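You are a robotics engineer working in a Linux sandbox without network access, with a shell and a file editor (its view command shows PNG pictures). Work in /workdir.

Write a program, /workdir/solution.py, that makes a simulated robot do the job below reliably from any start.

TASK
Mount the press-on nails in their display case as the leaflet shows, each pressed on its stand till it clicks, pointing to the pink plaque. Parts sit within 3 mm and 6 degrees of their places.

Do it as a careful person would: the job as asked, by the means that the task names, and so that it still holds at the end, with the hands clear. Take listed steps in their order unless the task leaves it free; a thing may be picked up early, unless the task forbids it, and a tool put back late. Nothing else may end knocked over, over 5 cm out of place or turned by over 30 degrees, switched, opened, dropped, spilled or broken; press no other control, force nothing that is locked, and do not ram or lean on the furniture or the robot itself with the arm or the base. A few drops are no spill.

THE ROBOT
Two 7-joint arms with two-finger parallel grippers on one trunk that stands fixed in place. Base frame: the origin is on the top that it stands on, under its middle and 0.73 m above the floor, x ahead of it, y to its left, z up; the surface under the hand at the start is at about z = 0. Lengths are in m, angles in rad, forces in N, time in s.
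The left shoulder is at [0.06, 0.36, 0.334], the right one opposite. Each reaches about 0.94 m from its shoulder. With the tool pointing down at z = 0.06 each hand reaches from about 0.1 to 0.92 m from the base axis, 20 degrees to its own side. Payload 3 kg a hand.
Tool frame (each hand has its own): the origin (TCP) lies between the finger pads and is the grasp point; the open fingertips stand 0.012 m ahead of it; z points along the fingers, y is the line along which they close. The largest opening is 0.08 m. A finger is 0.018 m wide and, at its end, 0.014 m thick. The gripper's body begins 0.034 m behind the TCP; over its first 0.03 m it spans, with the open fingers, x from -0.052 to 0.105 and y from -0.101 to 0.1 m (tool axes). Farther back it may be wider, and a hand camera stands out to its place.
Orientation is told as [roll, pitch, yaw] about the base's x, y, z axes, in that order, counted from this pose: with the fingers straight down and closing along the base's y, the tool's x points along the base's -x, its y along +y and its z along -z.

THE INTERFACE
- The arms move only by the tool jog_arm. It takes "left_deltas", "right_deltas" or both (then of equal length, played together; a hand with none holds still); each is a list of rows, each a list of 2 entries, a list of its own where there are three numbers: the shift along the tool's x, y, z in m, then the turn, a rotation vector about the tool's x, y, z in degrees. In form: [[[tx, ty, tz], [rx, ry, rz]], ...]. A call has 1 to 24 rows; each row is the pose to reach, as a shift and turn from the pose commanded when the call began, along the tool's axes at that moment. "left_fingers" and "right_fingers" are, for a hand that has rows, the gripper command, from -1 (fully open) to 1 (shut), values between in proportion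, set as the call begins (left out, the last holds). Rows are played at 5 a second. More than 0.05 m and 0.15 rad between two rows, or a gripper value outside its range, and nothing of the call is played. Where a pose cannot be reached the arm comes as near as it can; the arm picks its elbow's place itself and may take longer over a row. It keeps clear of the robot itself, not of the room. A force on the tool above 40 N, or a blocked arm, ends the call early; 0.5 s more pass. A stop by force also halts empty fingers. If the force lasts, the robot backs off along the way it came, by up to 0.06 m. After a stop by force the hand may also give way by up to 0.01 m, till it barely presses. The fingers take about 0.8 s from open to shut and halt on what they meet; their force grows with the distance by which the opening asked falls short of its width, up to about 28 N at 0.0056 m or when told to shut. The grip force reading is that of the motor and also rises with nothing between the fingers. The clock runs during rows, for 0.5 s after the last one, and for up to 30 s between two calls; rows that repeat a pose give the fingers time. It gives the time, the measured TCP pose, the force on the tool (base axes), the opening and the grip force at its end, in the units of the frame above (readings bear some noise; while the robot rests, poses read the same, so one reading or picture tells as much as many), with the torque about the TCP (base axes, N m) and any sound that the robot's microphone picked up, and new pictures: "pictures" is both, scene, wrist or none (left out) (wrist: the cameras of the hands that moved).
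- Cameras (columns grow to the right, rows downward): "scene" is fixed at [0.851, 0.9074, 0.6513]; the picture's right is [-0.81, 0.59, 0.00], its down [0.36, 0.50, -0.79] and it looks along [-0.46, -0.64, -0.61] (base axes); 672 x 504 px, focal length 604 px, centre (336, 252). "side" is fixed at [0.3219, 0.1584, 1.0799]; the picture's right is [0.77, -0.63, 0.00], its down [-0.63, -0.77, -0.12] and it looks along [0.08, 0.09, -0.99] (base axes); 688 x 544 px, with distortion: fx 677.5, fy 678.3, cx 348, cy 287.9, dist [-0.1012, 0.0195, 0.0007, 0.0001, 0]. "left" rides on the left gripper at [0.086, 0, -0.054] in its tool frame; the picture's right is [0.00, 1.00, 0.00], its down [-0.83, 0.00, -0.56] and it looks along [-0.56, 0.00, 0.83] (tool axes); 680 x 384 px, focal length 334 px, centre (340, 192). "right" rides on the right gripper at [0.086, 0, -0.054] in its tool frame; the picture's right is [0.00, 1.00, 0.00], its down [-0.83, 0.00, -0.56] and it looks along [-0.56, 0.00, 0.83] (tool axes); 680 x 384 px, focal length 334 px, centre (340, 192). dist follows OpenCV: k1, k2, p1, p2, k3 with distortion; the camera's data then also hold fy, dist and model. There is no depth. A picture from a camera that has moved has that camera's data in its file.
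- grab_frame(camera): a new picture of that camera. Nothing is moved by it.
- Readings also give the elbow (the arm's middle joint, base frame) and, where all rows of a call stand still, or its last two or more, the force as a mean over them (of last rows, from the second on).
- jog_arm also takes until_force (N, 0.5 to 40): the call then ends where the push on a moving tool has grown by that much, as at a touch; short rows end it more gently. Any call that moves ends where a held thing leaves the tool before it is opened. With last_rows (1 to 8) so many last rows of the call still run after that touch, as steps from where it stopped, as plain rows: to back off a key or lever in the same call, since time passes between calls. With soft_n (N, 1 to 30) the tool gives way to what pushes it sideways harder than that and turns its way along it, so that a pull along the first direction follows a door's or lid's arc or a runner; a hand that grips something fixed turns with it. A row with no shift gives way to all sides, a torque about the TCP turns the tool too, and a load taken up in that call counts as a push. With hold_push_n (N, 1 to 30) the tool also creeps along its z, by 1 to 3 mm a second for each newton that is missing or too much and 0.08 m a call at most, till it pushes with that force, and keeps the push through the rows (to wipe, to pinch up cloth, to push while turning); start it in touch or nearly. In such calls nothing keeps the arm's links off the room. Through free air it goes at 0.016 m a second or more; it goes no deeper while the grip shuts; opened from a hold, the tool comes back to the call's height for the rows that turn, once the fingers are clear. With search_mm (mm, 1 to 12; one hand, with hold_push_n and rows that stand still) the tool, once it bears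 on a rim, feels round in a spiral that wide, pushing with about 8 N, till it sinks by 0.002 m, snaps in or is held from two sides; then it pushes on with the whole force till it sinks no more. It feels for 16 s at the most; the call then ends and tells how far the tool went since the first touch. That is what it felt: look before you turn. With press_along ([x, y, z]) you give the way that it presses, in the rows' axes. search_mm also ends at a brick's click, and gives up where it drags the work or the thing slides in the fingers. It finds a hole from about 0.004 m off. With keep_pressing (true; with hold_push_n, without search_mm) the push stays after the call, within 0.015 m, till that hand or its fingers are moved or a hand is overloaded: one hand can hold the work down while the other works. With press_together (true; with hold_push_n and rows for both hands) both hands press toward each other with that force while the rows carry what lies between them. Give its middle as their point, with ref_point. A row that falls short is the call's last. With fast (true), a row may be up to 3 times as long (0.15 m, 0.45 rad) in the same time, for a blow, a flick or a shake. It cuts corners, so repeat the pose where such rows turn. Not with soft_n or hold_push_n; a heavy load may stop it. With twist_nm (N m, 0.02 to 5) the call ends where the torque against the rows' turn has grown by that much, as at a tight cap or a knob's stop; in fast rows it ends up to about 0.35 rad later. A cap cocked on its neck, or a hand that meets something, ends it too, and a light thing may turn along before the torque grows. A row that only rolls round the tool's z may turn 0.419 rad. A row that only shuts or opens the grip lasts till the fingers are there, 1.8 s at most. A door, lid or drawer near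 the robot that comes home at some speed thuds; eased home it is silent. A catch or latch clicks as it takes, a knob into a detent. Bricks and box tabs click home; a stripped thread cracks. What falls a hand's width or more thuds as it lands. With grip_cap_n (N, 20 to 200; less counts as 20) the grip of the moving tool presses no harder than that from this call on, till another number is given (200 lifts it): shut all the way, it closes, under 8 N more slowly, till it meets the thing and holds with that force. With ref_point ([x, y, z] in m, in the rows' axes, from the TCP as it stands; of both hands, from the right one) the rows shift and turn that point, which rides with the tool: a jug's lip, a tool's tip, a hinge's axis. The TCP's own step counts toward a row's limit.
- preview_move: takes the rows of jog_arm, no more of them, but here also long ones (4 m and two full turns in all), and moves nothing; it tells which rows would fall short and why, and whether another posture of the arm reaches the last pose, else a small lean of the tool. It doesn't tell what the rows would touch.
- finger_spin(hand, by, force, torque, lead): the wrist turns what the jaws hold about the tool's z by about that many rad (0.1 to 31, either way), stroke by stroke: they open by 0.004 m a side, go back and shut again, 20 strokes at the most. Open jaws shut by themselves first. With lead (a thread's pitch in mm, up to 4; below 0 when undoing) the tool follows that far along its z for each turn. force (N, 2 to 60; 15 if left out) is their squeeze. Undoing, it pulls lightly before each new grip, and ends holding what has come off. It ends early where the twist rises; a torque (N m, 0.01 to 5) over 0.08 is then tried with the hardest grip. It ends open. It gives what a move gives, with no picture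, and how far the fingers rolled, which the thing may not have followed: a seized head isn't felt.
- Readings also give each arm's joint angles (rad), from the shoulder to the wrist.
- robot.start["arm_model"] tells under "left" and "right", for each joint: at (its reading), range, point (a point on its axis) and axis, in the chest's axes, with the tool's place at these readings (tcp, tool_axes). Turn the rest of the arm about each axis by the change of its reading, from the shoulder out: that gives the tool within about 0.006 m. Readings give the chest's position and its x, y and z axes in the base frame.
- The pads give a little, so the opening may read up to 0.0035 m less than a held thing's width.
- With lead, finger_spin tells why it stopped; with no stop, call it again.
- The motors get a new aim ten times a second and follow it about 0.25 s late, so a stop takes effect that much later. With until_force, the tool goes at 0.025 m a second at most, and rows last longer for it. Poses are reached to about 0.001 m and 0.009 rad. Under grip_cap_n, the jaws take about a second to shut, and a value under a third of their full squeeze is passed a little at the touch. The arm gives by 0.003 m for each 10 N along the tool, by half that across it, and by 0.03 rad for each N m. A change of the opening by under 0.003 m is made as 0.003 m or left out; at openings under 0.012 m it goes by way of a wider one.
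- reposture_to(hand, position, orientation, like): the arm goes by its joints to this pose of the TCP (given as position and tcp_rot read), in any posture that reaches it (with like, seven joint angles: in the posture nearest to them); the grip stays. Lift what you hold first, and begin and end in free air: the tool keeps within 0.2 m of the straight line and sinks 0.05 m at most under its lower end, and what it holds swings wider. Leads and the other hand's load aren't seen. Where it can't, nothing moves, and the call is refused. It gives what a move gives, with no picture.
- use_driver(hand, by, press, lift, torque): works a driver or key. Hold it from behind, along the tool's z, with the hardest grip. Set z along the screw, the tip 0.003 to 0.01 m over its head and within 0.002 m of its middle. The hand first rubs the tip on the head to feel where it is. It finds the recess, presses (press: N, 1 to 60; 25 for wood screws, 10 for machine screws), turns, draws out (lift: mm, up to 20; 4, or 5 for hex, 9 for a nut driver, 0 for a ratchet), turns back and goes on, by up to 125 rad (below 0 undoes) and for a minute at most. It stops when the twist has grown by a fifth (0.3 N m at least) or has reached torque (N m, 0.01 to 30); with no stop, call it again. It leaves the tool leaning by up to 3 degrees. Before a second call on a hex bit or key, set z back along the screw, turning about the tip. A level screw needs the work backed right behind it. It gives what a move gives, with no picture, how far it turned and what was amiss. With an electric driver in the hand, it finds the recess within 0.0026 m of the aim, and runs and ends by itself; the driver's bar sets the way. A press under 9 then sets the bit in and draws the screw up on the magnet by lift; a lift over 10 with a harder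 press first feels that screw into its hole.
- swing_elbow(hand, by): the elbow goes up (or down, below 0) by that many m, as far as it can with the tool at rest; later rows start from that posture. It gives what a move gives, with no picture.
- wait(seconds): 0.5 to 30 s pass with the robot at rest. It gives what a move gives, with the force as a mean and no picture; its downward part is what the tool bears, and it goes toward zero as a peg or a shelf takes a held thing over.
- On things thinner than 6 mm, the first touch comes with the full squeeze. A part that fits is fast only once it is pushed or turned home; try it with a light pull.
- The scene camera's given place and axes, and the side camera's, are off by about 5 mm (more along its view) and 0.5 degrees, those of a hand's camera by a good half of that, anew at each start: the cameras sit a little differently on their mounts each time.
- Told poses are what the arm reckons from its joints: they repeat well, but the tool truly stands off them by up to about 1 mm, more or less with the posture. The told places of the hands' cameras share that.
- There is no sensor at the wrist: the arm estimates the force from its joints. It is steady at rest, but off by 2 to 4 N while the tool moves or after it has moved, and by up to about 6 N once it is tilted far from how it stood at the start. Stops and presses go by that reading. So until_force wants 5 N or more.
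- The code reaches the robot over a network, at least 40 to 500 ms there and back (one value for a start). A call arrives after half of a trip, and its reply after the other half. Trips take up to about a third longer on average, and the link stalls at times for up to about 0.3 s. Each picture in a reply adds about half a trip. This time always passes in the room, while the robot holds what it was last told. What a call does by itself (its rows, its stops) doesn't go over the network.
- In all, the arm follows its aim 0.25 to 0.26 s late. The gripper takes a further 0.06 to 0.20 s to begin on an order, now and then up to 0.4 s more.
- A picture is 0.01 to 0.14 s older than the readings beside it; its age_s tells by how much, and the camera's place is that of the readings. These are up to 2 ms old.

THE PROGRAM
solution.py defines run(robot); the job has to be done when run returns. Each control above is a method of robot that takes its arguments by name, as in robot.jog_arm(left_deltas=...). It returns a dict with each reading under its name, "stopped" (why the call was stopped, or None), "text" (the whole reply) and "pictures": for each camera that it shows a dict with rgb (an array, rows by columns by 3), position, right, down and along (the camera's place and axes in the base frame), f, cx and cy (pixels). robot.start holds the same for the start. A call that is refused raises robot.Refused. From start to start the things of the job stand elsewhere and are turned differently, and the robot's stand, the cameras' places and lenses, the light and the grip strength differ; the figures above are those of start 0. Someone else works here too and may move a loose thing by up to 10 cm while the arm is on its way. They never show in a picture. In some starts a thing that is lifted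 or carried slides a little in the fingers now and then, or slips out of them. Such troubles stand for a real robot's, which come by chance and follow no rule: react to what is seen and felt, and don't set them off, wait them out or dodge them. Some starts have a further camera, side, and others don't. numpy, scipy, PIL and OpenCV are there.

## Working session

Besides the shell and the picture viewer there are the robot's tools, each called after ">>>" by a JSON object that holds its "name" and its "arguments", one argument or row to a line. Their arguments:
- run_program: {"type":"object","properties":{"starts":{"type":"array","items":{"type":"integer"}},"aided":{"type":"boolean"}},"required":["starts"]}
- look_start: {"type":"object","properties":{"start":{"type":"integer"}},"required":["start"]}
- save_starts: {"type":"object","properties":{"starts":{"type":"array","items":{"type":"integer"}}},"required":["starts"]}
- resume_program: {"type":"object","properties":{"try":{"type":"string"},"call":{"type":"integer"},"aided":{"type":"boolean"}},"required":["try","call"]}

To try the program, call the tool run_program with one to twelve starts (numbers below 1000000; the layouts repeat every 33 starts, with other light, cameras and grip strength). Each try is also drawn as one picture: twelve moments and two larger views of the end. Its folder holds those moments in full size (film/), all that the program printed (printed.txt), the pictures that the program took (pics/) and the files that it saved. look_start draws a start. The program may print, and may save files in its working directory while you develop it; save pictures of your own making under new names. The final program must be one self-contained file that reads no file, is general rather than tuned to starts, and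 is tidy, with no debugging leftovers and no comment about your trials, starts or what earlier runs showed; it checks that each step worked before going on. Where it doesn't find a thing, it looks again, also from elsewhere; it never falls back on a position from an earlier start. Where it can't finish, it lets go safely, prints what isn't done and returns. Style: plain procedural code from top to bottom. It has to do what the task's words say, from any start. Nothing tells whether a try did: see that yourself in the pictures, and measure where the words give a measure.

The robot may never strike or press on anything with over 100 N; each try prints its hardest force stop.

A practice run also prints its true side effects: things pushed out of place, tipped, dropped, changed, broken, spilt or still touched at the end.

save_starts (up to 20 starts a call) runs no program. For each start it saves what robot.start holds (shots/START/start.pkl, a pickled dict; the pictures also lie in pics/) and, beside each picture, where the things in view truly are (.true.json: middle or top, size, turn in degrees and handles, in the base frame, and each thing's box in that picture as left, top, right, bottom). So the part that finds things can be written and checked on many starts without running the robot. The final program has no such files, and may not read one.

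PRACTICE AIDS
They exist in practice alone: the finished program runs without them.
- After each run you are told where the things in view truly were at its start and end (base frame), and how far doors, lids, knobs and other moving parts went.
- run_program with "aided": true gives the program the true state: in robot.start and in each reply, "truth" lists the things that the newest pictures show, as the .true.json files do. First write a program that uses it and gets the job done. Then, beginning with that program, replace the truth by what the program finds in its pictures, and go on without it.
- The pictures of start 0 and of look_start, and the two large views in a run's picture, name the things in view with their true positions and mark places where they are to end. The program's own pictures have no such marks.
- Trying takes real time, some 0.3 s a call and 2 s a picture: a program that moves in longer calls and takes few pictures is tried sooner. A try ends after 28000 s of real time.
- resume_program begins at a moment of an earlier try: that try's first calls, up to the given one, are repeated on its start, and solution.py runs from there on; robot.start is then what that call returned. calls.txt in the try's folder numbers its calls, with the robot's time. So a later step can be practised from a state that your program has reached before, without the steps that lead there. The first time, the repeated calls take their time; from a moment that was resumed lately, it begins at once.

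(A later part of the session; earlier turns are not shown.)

>>> {"name": "run_program", "arguments": {
  "starts": [430,434,435,436,438,440,441,442,446,448,451,458],
  "aided": true
}}

```text
start 430: the program ran to its end; ended at 1914 s after 1052 calls; force stops 0; side effects: none; picture: runs/047_start430/film.png
truly, at the start (base frame, m): nail display base middle [0.343, 0.293, 0.011], turned -135.0 degrees; nail stand middle [0.569, 0.359, 0.023], turned 43.0 degrees; nail stand middle [0.592, 0.489, 0.023], turned -49.0 degrees; nail stand middle [0.454, 0.512, 0.023], turned -73.0 degrees; nail stand middle [0.436, 0.111, 0.023], turned -7.0 degrees; nail stand middle [0.32, 0.375, 0.023], turned 130.0 degrees; clear cover middle [0.403, 0.217, 0.034], turned 45.0 degrees; red nail tip middle [0.302, 0.08, 0.03], turned -124.0 degrees; blue nail tip middle [0.192, 0.08, 0.03], turned -124.0 degrees; white nail tip middle [0.241, 0.144, 0.03], turned 56.0 degrees; purple nail tip middle [0.28, 0.042, 0.03], turned 56.0 degrees; green nail tip middle [0.215, 0.113, 0.031], turned -124.0 degrees; leaflet middle [0.594, -0.018, 0.133], turned -136.0 degrees; nail drying block middle [0.258, 0.084, 0.016], turned -124.0 degrees
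truly, at the end (base frame, m): nail display base middle [0.343, 0.294, 0.011], turned -135.0 degrees; nail stand middle [0.37, 0.32, 0.037], turned 27.0 degrees; nail stand middle [0.289, 0.24, 0.037], turned 162.0 degrees; nail stand middle [0.343, 0.293, 0.037], turned 109.0 degrees; nail stand middle [0.397, 0.348, 0.037], turned 171.0 degrees; nail stand middle [0.316, 0.267, 0.037], turned 10.0 degrees; clear cover middle [0.343, 0.294, 0.048], turned -135.0 degrees; red nail tip middle [0.396, 0.349, 0.058], turned -135.0 degrees; blue nail tip middle [0.369, 0.322, 0.058], turned -137.0 degrees; white nail tip middle [0.342, 0.294, 0.058], turned -135.0 degrees; purple nail tip middle [0.383, 0.022, 0.013], turned 134.0 degrees; green nail tip middle [0.288, 0.241, 0.058], turned -134.0 degrees; nail drying block middle [0.298, -0.002, 0.016], turned -116.0 degrees; leaflet middle [0.594, -0.018, 0.133], turned -136.0 degrees
@skipped purple
calls 1052 pics 266 real 2031 cpu 179

start 434: the program ran to its end; ended at 1635 s after 811 calls; force stops 2, the hardest at 40 N; side effects: none; picture: runs/047_start434/film.png
truly, at the start (base frame, m): nail display base middle [0.29, 0.327, 0.011], turned 79.0 degrees; nail stand middle [0.479, 0.4, 0.023], turned -66.0 degrees; nail stand middle [0.556, 0.316, 0.023], turned -55.0 degrees; nail stand middle [0.51, 0.464, 0.023], turned -155.0 degrees; nail stand middle [0.63, 0.248, 0.023], turned 124.0 degrees; nail stand middle [0.626, 0.382, 0.023], turned -57.0 degrees; clear cover middle [0.47, 0.208, 0.034], turned 179.0 degrees; red nail tip middle [0.195, 0.055, 0.03], turned -155.0 degrees; blue nail tip middle [0.101, 0.11, 0.03], turned -155.0 degrees; white nail tip middle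 [0.175, 0.141, 0.03], turned 25.0 degrees; purple nail tip middle [0.157, 0.033, 0.03], turned 25.0 degrees; green nail tip middle [0.137, 0.127, 0.031], turned -155.0 degrees; leaflet middle [0.655, -0.022, 0.133], turned -125.0 degrees
truly, at the end (base frame, m): nail display base middle [0.301, 0.313, 0.011], turned 65.0 degrees; nail stand middle [0.268, 0.244, 0.037], turned -28.0 degrees; nail stand middle [0.285, 0.278, 0.037], turned 72.0 degrees; nail stand middle [0.301, 0.313, 0.037], turned -151.0 degrees; nail stand middle [0.332, 0.382, 0.037], turned -171.0 degrees; nail stand middle [0.317, 0.347, 0.037], turned 3.0 degrees; clear cover middle [0.3, 0.312, 0.048], turned -115.0 degrees; red nail tip middle [0.27, 0.243, 0.058], turned 64.0 degrees; blue nail tip middle [0.286, 0.278, 0.058], turned 67.0 degrees; white nail tip middle [0.302, 0.312, 0.058], turned 64.0 degrees; purple nail tip middle [0.318, 0.347, 0.058], turned 66.0 degrees; green nail tip middle [0.09, 0.159, 0.013], turned 33.0 degrees; nail drying block middle [0.153, 0.122, 0.016], turned -130.0 degrees
@skipped green
calls 811 pics 196 real 1820 cpu 197

start 435: the program ran to its end; ended at 926 s after 498 calls; force stops 0; side effects: none; picture: runs/047_start435/film.png
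truly, at the start (base frame, m): nail display base middle [0.305, 0.26, 0.011], turned 169.0 degrees; nail stand middle [0.61, 0.282, 0.023], turned 106.0 degrees; nail stand middle [0.541, 0.522, 0.023], turned 57.0 degrees; nail stand middle [0.511, 0.25, 0.023], turned -122.0 degrees; nail stand middle [0.55, 0.413, 0.023], turned 163.0 degrees; nail stand middle [0.468, 0.329, 0.023], turned -163.0 degrees; clear cover middle [0.442, 0.072, 0.034], turned 72.0 degrees; red nail tip middle [0.197, 0.075, 0.03], turned -152.0 degrees; blue nail tip middle [0.101, 0.126, 0.03], turned -152.0 degrees; white nail tip middle [0.173, 0.16, 0.03], turned 28.0 degrees; purple nail tip middle [0.16, 0.051, 0.03], turned 28.0 degrees; green nail tip middle [0.136, 0.144, 0.031], turned -152.0 degrees; leaflet middle [0.676, -0.018, 0.133], turned -130.0 degrees; nail drying block middle [0.16, 0.098, 0.016], turned -152.0 degrees
truly, at the end (base frame, m): nail display base middle [0.333, 0.232, 0.011], turned -179.0 degrees; nail stand middle [0.58, 0.171, 0.023], turned -43.0 degrees; nail stand middle [0.541, 0.522, 0.023], turned 57.0 degrees; nail stand middle [0.408, 0.234, 0.037], turned 149.0 degrees; nail stand middle [0.55, 0.413, 0.023], turned 163.0 degrees; nail stand middle [0.38, 0.25, 0.028], turned 155.0 degrees; clear cover middle [0.442, 0.072, 0.034], turned 72.0 degrees; red nail tip middle [0.197, 0.075, 0.03], turned -152.0 degrees; blue nail tip middle [0.101, 0.126, 0.03], turned -152.0 degrees; white nail tip middle [0.173, 0.16, 0.03], turned 28.0 degrees; purple nail tip middle [0.16, 0.051, 0.03], turned 28.0 degrees; green nail tip middle [0.136, 0.144, 0.031], turned -152.0 degrees; nail drying block middle [0.16, 0.098, 0.016], turned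 -152.0 degrees; leaflet middle [0.676, -0.018, 0.133], turned -130.0 degrees
Not done: stand in hole 2, stand in hole 3, stand in hole 4, stand in hole 5, red nail, blue nail, white nail, purple nail, green nail, cover
calls 498 pics 150 real 1270 cpu 126

start 436: the program ran to its end; ended at 1209 s after 697 calls; force stops 0; side effects: none; picture: runs/047_start436/film.png
truly, at the start (base frame, m): nail display base middle [0.325, 0.171, 0.011], turned -135.0 degrees; nail stand middle [0.449, 0.081, 0.023], turned 114.0 degrees; nail stand middle [0.273, 0.378, 0.023], turned 35.0 degrees; nail stand middle [0.311, 0.024, 0.023], turned 9.0 degrees; nail stand middle [0.248, 0.221, 0.023], turned 1.0 degrees; nail stand middle [0.238, 0.325, 0.023], turned -152.0 degrees; clear cover middle [0.486, 0.208, 0.034], turned -137.0 degrees; red nail tip middle [0.223, -0.046, 0.03], turned -124.0 degrees; blue nail tip middle [0.114, -0.047, 0.03], turned -124.0 degrees; white nail tip middle [0.162, 0.017, 0.03], turned 56.0 degrees; purple nail tip middle [0.201, -0.085, 0.03], turned 56.0 degrees; green nail tip middle [0.136, -0.014, 0.031], turned -124.0 degrees; leaflet middle [0.627, -0.02, 0.133], turned -134.0 degrees; nail polish bottle middle [0.909, 0.124, 0.037], turned -131.0 degrees
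truly, at the end (base frame, m): nail display base middle [0.326, 0.171, 0.011], turned -135.0 degrees; nail stand middle [0.353, 0.198, 0.037], turned 128.0 degrees; nail stand middle [0.272, 0.117, 0.037], turned -60.0 degrees; nail stand middle [0.326, 0.171, 0.037], turned 156.0 degrees; nail stand middle [0.379, 0.225, 0.037], turned 36.0 degrees; nail stand middle [0.299, 0.144, 0.037], turned 134.0 degrees; clear cover middle [0.326, 0.172, 0.048], turned -135.0 degrees; red nail tip middle [0.378, 0.226, 0.058], turned -136.0 degrees; blue nail tip middle [0.352, 0.199, 0.058], turned -135.0 degrees; white nail tip middle [0.325, 0.173, 0.058], turned -135.0 degrees; purple nail tip middle [0.298, 0.145, 0.058], turned -137.0 degrees; green nail tip middle [0.271, 0.119, 0.058], turned -135.0 degrees; nail drying block middle [0.179, -0.043, 0.016], turned -124.0 degrees; leaflet middle [0.627, -0.02, 0.133], turned -134.0 degrees; nail polish bottle middle [0.194, -0.541, 0.037], turned -149.0 degrees
calls 697 pics 170 real 1364 cpu 96

start 438: the program ran to its end; ended at 1110 s after 618 calls; force stops 0; side effects: none; picture: runs/047_start438/film.png
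truly, at the start (base frame, m): nail display base middle [0.325, -0.249, 0.011], turned -44.0 degrees; nail stand middle [0.233, -0.089, 0.023], turned 157.0 degrees; nail stand middle [0.079, -0.046, 0.023], turned -63.0 degrees; nail stand middle [0.293, -0.423, 0.023], turned -162.0 degrees; nail stand middle [0.384, -0.191, 0.023], turned 81.0 degrees; nail stand middle [0.352, -0.106, 0.023], turned 143.0 degrees; clear cover middle [0.153, -0.266, 0.034], turned -56.0 degrees; red nail tip middle [0.504, -0.326, 0.03], turned -43.0 degrees; blue nail tip middle [0.487, -0.434, 0.03], turned -43.0 degrees; white nail tip middle [0.431, -0.377, 0.03], turned 137.0 degrees; purple nail tip middle [0.538, -0.353, 0.03], turned 137.0 degrees; green nail tip middle [0.458, -0.407, 0.031], turned -43.0 degrees; leaflet middle [0.65, -0.076, 0.133], turned -44.0 degrees; nail drying block middle [0.494, -0.369, 0.016], turned -43.0 degrees; nail polish bottle middle [1.036, -0.301, 0.037], turned -59.0 degrees
truly, at the end (base frame, m): nail display base middle [0.325, -0.249, 0.011], turned -44.0 degrees; nail stand middle [0.325, -0.25, 0.037], turned 143.0 degrees; nail stand middle [0.379, -0.303, 0.037], turned 18.0 degrees; nail stand middle [0.353, -0.276, 0.037], turned -75.0 degrees; nail stand middle [0.271, -0.196, 0.037], turned -24.0 degrees; nail stand middle [0.298, -0.223, 0.037], turned -96.0 degrees; clear cover middle [0.325, -0.249, 0.048], turned -44.0 degrees; red nail tip middle [0.27, -0.198, 0.058], turned -44.0 degrees; blue nail tip middle [0.297, -0.224, 0.058], turned -44.0 degrees; white nail tip middle [0.324, -0.251, 0.058], turned -44.0 degrees; purple nail tip middle [0.352, -0.277, 0.058], turned -45.0 degrees; green nail tip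 middle [0.378, -0.304, 0.058], turned -44.0 degrees; nail drying block middle [0.494, -0.369, 0.016], turned -43.0 degrees; leaflet middle [0.65, -0.076, 0.133], turned -44.0 degrees
calls 618 pics 136 real 1257 cpu 95

start 440: the program ran to its end; ended at 931 s after 463 calls; force stops 0; side effects: none; picture: runs/047_start440/film.png
truly, at the start (base frame, m): nail display base middle [0.232, -0.148, 0.011], turned -77.0 degrees; nail stand middle [0.293, -0.415, 0.023], turned -27.0 degrees; nail stand middle [0.331, 0.018, 0.023], turned 30.0 degrees; nail stand middle [0.439, -0.096, 0.023], turned 106.0 degrees; nail stand middle [0.379, -0.309, 0.023], turned 164.0 degrees; nail stand middle [0.388, -0.24, 0.023], turned 121.0 degrees; clear cover middle [0.552, -0.237, 0.034], turned -43.0 degrees; red nail tip middle [0.46, -0.396, 0.03], turned -61.0 degrees; blue nail tip middle [0.412, -0.494, 0.03], turned -61.0 degrees; white nail tip middle [0.376, -0.423, 0.03], turned 119.0 degrees; purple nail tip middle [0.485, -0.432, 0.03], turned 119.0 degrees; green nail tip middle [0.393, -0.459, 0.031], turned -61.0 degrees; leaflet middle [0.652, -0.049, 0.133], turned -40.0 degrees; nail drying block middle [0.438, -0.434, 0.016], turned -61.0 degrees
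truly, at the end (base frame, m): nail display base middle [0.261, -0.119, 0.011], turned -65.0 degrees; nail stand middle [0.294, -0.187, 0.037], turned -138.0 degrees; nail stand middle [0.229, -0.05, 0.037], turned 146.0 degrees; nail stand middle [0.245, -0.084, 0.037], turned 155.0 degrees; nail stand middle [0.278, -0.153, 0.037], turned 159.0 degrees; nail stand middle [0.261, -0.119, 0.037], turned 12.0 degrees; clear cover middle [0.261, -0.119, 0.048], turned -64.0 degrees; red nail tip middle [0.227, -0.051, 0.058], turned -64.0 degrees; blue nail tip middle [0.244, -0.085, 0.058], turned -65.0 degrees; white nail tip middle [0.26, -0.12, 0.058], turned -65.0 degrees; purple nail tip middle [0.276, -0.154, 0.058], turned -66.0 degrees; green nail tip middle [0.292, -0.188, 0.058], turned -65.0 degrees; leaflet middle [0.652, -0.049, 0.133], turned -40.0 degrees; nail drying block middle [0.438, -0.434, 0.016], turned -61.0 degrees
calls 463 pics 106 real 1170 cpu 91

start 441: the program ran to its end; ended at 1545 s after 866 calls; force stops 2, the hardest at 40 N; side effects: none; picture: runs/047_start441/film.png
truly, at the start (base frame, m): nail display base middle [0.398, 0.62, 0.011], turned 175.0 degrees; nail stand middle [0.219, 0.361, 0.023], turned 152.0 degrees; nail stand middle [0.226, 0.427, 0.023], turned 16.0 degrees; nail stand middle [0.508, 0.242, 0.023], turned 175.0 degrees; nail stand middle [0.344, 0.448, 0.023], turned -110.0 degrees; nail stand middle [0.454, 0.081, 0.023], turned 54.0 degrees; clear cover middle [0.348, 0.243, 0.034], turned -107.0 degrees; red nail tip middle [0.304, 0.031, 0.03], turned -136.0 degrees; blue nail tip middle [0.197, 0.052, 0.03], turned -136.0 degrees; white nail tip middle [0.257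, 0.105, 0.03], turned 44.0 degrees; purple nail tip middle [0.275, -0.002, 0.03], turned 44.0 degrees; green nail tip middle [0.225, 0.08, 0.031], turned -136.0 degrees; leaflet middle [0.576, -0.017, 0.133], turned -127.0 degrees; nail drying block middle [0.262, 0.043, 0.016], turned -136.0 degrees
truly, at the end (base frame, m): nail display base middle [0.398, 0.62, 0.011], turned 175.0 degrees; nail stand middle [0.322, 0.627, 0.037], turned -107.0 degrees; nail stand middle [0.359, 0.623, 0.037], turned 86.0 degrees; nail stand middle [0.474, 0.613, 0.037], turned 111.0 degrees; nail stand middle [0.398, 0.62, 0.037], turned 22.0 degrees; nail stand middle [0.436, 0.617, 0.037], turned 116.0 degrees; clear cover middle [0.398, 0.62, 0.048], turned 175.0 degrees; red nail tip middle [0.474, 0.615, 0.058], turned 176.0 degrees; blue nail tip middle [0.436, 0.619, 0.058], turned 175.0 degrees; white nail tip middle [0.398, 0.622, 0.058], turned 175.0 degrees; purple nail tip middle [0.245, 0.189, 0.013], turned 33.0 degrees; green nail tip middle [0.26, 0.18, 0.014], turned 17.0 degrees; nail polish bottle middle [0.265, -0.4, 0.037], turned -149.0 degrees; nail polish bottle middle [0.209, -0.506, 0.037], turned -128.0 degrees
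@skipped purple
@skipped green
calls 866 pics 227 real 1704 cpu 178

start 442: the program ran to its end; ended at 1186 s after 617 calls; force stops 1, the hardest at 40 N; side effects: none; picture: runs/047_start442/film.png
truly, at the start (base frame, m): nail display base middle [0.346, 0.247, 0.011], turned -136.0 degrees; nail stand middle [0.494, 0.365, 0.023], turned -130.0 degrees; nail stand middle [0.238, 0.283, 0.023], turned 176.0 degrees; nail stand middle [0.545, 0.406, 0.023], turned 39.0 degrees; nail stand middle [0.301, 0.329, 0.023], turned 111.0 degrees; nail stand middle [0.352, 0.362, 0.023], turned -56.0 degrees; clear cover middle [0.502, 0.195, 0.034], turned 64.0 degrees; red nail tip middle [0.144, 0.127, 0.03], turned -156.0 degrees; blue nail tip middle [0.052, 0.185, 0.03], turned -156.0 degrees; white nail tip middle [0.126, 0.214, 0.03], turned 24.0 degrees; purple nail tip middle [0.106, 0.107, 0.03], turned 24.0 degrees; green nail tip middle [0.088, 0.201, 0.031], turned -156.0 degrees; leaflet middle [0.607, 0.016, 0.133], turned -137.0 degrees
truly, at the end (base frame, m): nail display base middle [0.346, 0.247, 0.011], turned -136.0 degrees; nail stand middle [0.319, 0.221, 0.037], turned -160.0 degrees; nail stand middle [0.346, 0.248, 0.037], turned 115.0 degrees; nail stand middle [0.292, 0.195, 0.037], turned -84.0 degrees; nail stand middle [0.374, 0.274, 0.037], turned -59.0 degrees; nail stand middle [0.401, 0.3, 0.037], turned -117.0 degrees; clear cover middle [0.346, 0.247, 0.048], turned -136.0 degrees; red nail tip middle [0.4, 0.301, 0.058], turned -137.0 degrees; blue nail tip middle [0.373, 0.275, 0.058], turned -137.0 degrees; white nail tip middle [0.345, 0.249, 0.058], turned -135.0 degrees; purple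 nail tip middle [0.141, 0.322, 0.003], turned 67.0 degrees; green nail tip middle [0.29, 0.196, 0.058], turned -136.0 degrees; nail drying block middle [0.137, 0.126, 0.016], turned -156.0 degrees; leaflet middle [0.607, 0.016, 0.133], turned -137.0 degrees
@skipped purple
calls 617 pics 162 real 1419 cpu 127

start 446: the program ran to its end; ended at 781 s after 490 calls; force stops 1, the hardest at 40 N; side effects: nail green on the floor; picture: runs/047_start446/film.png
truly, at the start (base frame, m): nail display base middle [0.431, 0.36, 0.011], turned 139.0 degrees; nail stand middle [0.256, 0.307, 0.023], turned 56.0 degrees; nail stand middle [0.503, 0.548, 0.023], turned -152.0 degrees; nail stand middle [0.25, 0.244, 0.023], turned 61.0 degrees; nail stand middle [0.464, 0.064, 0.023], turned 128.0 degrees; nail stand middle [0.366, 0.146, 0.023], turned -38.0 degrees; clear cover middle [0.623, 0.246, 0.034], turned -153.0 degrees; red nail tip middle [0.154, 0.096, 0.03], turned -154.0 degrees; blue nail tip middle [0.058, 0.149, 0.03], turned -154.0 degrees; white nail tip middle [0.132, 0.181, 0.03], turned 26.0 degrees; purple nail tip middle [0.116, 0.073, 0.03], turned 26.0 degrees; green nail tip middle [0.094, 0.166, 0.031], turned -154.0 degrees; leaflet middle [0.61, -0.038, 0.133], turned -140.0 degrees
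truly, at the end (base frame, m): nail display base middle [0.432, 0.319, 0.011], turned 139.0 degrees; nail stand middle [0.375, 0.369, 0.037], turned 45.0 degrees; nail stand middle [0.432, 0.32, 0.037], turned -26.0 degrees; nail stand middle [0.461, 0.294, 0.037], turned 79.0 degrees; nail stand middle [0.403, 0.345, 0.037], turned -64.0 degrees; nail stand middle [0.489, 0.27, 0.037], turned 10.0 degrees; clear cover middle [0.623, 0.246, 0.034], turned -153.0 degrees; red nail tip middle [0.49, 0.271, 0.058], turned 138.0 degrees; blue nail tip middle [0.462, 0.296, 0.058], turned 140.0 degrees; white nail tip middle [0.433, 0.321, 0.058], turned 139.0 degrees; purple nail tip middle [0.405, 0.346, 0.058], turned 139.0 degrees; green nail tip middle [0.697, 1.043, -0.727], turned -165.0 degrees; nail polish bottle middle [0.265, -0.47, 0.037], turned -149.0 degrees; nail drying block middle [0.158, 0.119, 0.016], turned -129.0 degrees; nail polish bottle middle [0.209, -0.576, 0.037], turned -128.0 degrees
Not done: green nail, cover
calls 490 pics 152 real 1036 cpu 108

start 448: the program ran to its end; ended at 1070 s after 611 calls; force stops 0; side effects: none; picture: runs/047_start448/film.png
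truly, at the start (base frame, m): nail display base middle [0.249, -0.185, 0.011], turned 5.0 degrees; nail stand middle [0.134, -0.004, 0.023], turned 14.0 degrees; nail stand middle [0.329, 0.053, 0.023], turned 53.0 degrees; nail stand middle [0.073, -0.162, 0.023], turned -8.0 degrees; nail stand middle [0.197, 0.077, 0.023], turned 146.0 degrees; nail stand middle [0.149, 0.118, 0.023], turned -98.0 degrees; clear cover middle [0.415, -0.113, 0.034], turned -43.0 degrees; red nail tip middle [0.387, -0.364, 0.03], turned -60.0 degrees; blue nail tip middle [0.339, -0.462, 0.03], turned -60.0 degrees; white nail tip middle [0.303, -0.391, 0.03], turned 120.0 degrees; purple nail tip middle [0.412, -0.4, 0.03], turned 120.0 degrees; green nail tip middle [0.32, -0.427, 0.031], turned -60.0 degrees; leaflet middle [0.559, 0.1, 0.133], turned -39.0 degrees; nail drying block middle [0.365, -0.402, 0.016], turned -60.0 degrees
truly, at the end (base frame, m): nail display base middle [0.277, -0.156, 0.011], turned -18.0 degrees; nail stand middle [0.241, -0.144, 0.037], turned 160.0 degrees; nail stand middle [0.205, -0.132, 0.037], turned 95.0 degrees; nail stand middle [0.518, -0.142, 0.007], turned -98.0 degrees; nail stand middle [0.277, -0.156, 0.037], turned 157.0 degrees; nail stand middle [0.293, -0.166, 0.029], turned -103.0 degrees; clear cover middle [0.415, -0.113, 0.034], turned -43.0 degrees; red nail tip middle [0.387, -0.364, 0.03], turned -60.0 degrees; blue nail tip middle [0.339, -0.462, 0.03], turned -60.0 degrees; white nail tip middle [0.303, -0.391, 0.03], turned 120.0 degrees; purple nail tip middle [0.412, -0.4, 0.03], turned 120.0 degrees; green nail tip middle [0.32, -0.427, 0.031], turned -60.0 degrees; leaflet middle [0.559, 0.1, 0.133],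 turned -39.0 degrees; nail polish bottle middle [0.3, 0.484, 0.037], turned -41.0 degrees; nail polish bottle middle [0.194, 0.541, 0.037], turned -37.0 degrees; nail drying block middle [0.365, -0.402, 0.016], turned -60.0 degrees
Not done: stand in hole 4, stand in hole 5, red nail, blue nail, white nail, purple nail, green nail, cover
calls 611 pics 179 real 1406 cpu 142

start 451: the program ran to its end; ended at 1384 s after 817 calls; force stops 0; side effects: none; picture: runs/047_start451/film.png
truly, at the start (base frame, m): nail display base middle [0.283, -0.225, 0.011], turned 139.0 degrees; nail stand middle [0.128, -0.172, 0.023], turned -17.0 degrees; nail stand middle [0.273, -0.362, 0.023], turned -130.0 degrees; nail stand middle [0.461, -0.381, 0.023], turned 53.0 degrees; nail stand middle [0.03, -0.142, 0.023], turned -7.0 degrees; nail stand middle [0.223, -0.047, 0.023], turned -143.0 degrees; clear cover middle [0.385, -0.078, 0.034], turned -167.0 degrees; red nail tip middle [0.577, -0.267, 0.03], turned -42.0 degrees; blue nail tip middle [0.563, -0.376, 0.03], turned -42.0 degrees; white nail tip middle [0.506, -0.319, 0.03], turned 138.0 degrees; purple nail tip middle [0.612, -0.294, 0.03], turned 138.0 degrees; green nail tip middle [0.533, -0.349, 0.031], turned -42.0 degrees; leaflet middle [0.617, 0.026, 0.133], turned -44.0 degrees; nail drying block middle [0.568, -0.31, 0.016], turned -42.0 degrees
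truly, at the end (base frame, m): nail display base middle [0.283, -0.225, 0.011], turned 139.0 degrees; nail stand middle [0.341, -0.275, 0.037], turned -114.0 degrees; nail stand middle [0.255, -0.2, 0.037], turned -97.0 degrees; nail stand middle [0.284, -0.225, 0.037], turned -164.0 degrees; nail stand middle [0.226, -0.175, 0.037], turned -136.0 degrees; nail stand middle [0.312, -0.251, 0.037], turned -7.0 degrees; clear cover middle [0.283, -0.225, 0.048], turned -41.0 degrees; red nail tip middle [0.342, -0.274, 0.058], turned 139.0 degrees; blue nail tip middle [0.313, -0.249, 0.058], turned 141.0 degrees; white nail tip middle [0.285, -0.224, 0.058], turned 139.0 degrees; purple nail tip middle [0.256, -0.199, 0.058], turned 140.0 degrees; green nail tip middle [0.228, -0.174, 0.058], turned 141.0 degrees; nail drying block middle [0.568, -0.31, 0.016], turned -42.0 degrees; leaflet middle [0.617, 0.026, 0.133], turned -44.0 degrees
calls 817 pics 189 real 1591 cpu 119

start 458: the program ran to its end; ended at 1349 s after 774 calls; force stops 0; side effects: none; picture: runs/047_start458/film.png
truly, at the start (base frame, m): nail display base middle [0.446, 0.242, 0.011], turned -29.0 degrees; nail stand middle [0.536, 0.472, 0.023], turned 82.0 degrees; nail stand middle [0.486, 0.417, 0.023], turned -175.0 degrees; nail stand middle [0.254, 0.283, 0.023], turned -132.0 degrees; nail stand middle [0.567, 0.34, 0.023], turned 104.0 degrees; nail stand middle [0.435, 0.435, 0.023], turned 13.0 degrees; clear cover middle [0.311, 0.009, 0.034], turned -135.0 degrees; red nail tip middle [0.196, 0.047, 0.03], turned -172.0 degrees; blue nail tip middle [0.122, 0.127, 0.03], turned -172.0 degrees; white nail tip middle [0.202, 0.135, 0.03], turned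 8.0 degrees; purple nail tip middle [0.153, 0.037, 0.03], turned 8.0 degrees; green nail tip middle [0.162, 0.133, 0.031], turned -172.0 degrees; leaflet middle [0.696, 0.108, 0.133], turned -123.0 degrees
truly, at the end (base frame, m): nail display base middle [0.446, 0.242, 0.011], turned -29.0 degrees; nail stand middle [0.513, 0.205, 0.037], turned 38.0 degrees; nail stand middle [0.413, 0.26, 0.037], turned -178.0 degrees; nail stand middle [0.38, 0.279, 0.037], turned -158.0 degrees; nail stand middle [0.446, 0.242, 0.037], turned 16.0 degrees; nail stand middle [0.479, 0.224, 0.037], turned 105.0 degrees; clear cover middle [0.446, 0.243, 0.048], turned -29.0 degrees; red nail tip middle [0.379, 0.277, 0.058], turned -28.0 degrees; blue nail tip middle [0.412, 0.259, 0.058], turned -28.0 degrees; white nail tip middle [0.445, 0.241, 0.058], turned -29.0 degrees; purple nail tip middle [0.478, 0.222, 0.058], turned -30.0 degrees; green nail tip middle [0.512, 0.204, 0.058], turned -26.0 degrees; leaflet middle [0.696, 0.108, 0.133], turned -123.0 degrees; nail polish bottle middle [0.265, -0.4, 0.037], turned -149.0 degrees; nail drying block middle [0.169, 0.082, 0.016], turned -172.0 degrees; nail polish bottle middle [0.209, -0.506, 0.037], turned -128.0 degrees
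calls 774 pics 171 real 1545 cpu 106
```

```bash
cd /workdir && ls | head -50 && ls dev | head -80 && wc -l src/*.py
```

```text
dev
old
pics
runs
shots
solution.py
src
start0
a.png
ask.py
ask2.py
b.png
body.py
body2.py
body3.py
body4.py
body5.py
body6.py
build.py
col.py
cov.py
data.py
dbg.py
drops.py
ed.py
eg.py
ev.sh
exp2.py
exp_body.py
exp_drag.py
exp_drop.py
exp_flip.py
exp_gap.py
exp_hand.py
exp_ins.py
exp_nail.py
exp_ref.py
exp_resume.py
exp_skip.py
exp_snap.py
exp_survey.py
fake.py
fu.py
fu2.py
fu3.py
g1.py
g2.py
g3.py
g4.py
g5.py
g6.py
g7.py
g8.py
g9.py
gp.py
gr.py
h1.py
h10.py
h11.py
h12.py
h2.py
h3.py
h4.py
h5.py
h6.py
h7.py
h8.py
h9.py
hist.py
it.py
k1.py
k2.py
k3.py
k4.py
k5.py
k6.py
k6all.sh
k7.py
kin.py
lay.png
lay.py
leafs.py
lg.sh
lib0.py
lib1.py
ln.sh
m0.png
m12.png
  203 src/a_arm.py
  155 src/b_things.py
  297 src/c_plan.py
  188 src/d_move.py
  235 src/e_see.py
  334 src/f_find.py
  470 src/g_job.py
 1882 total
```

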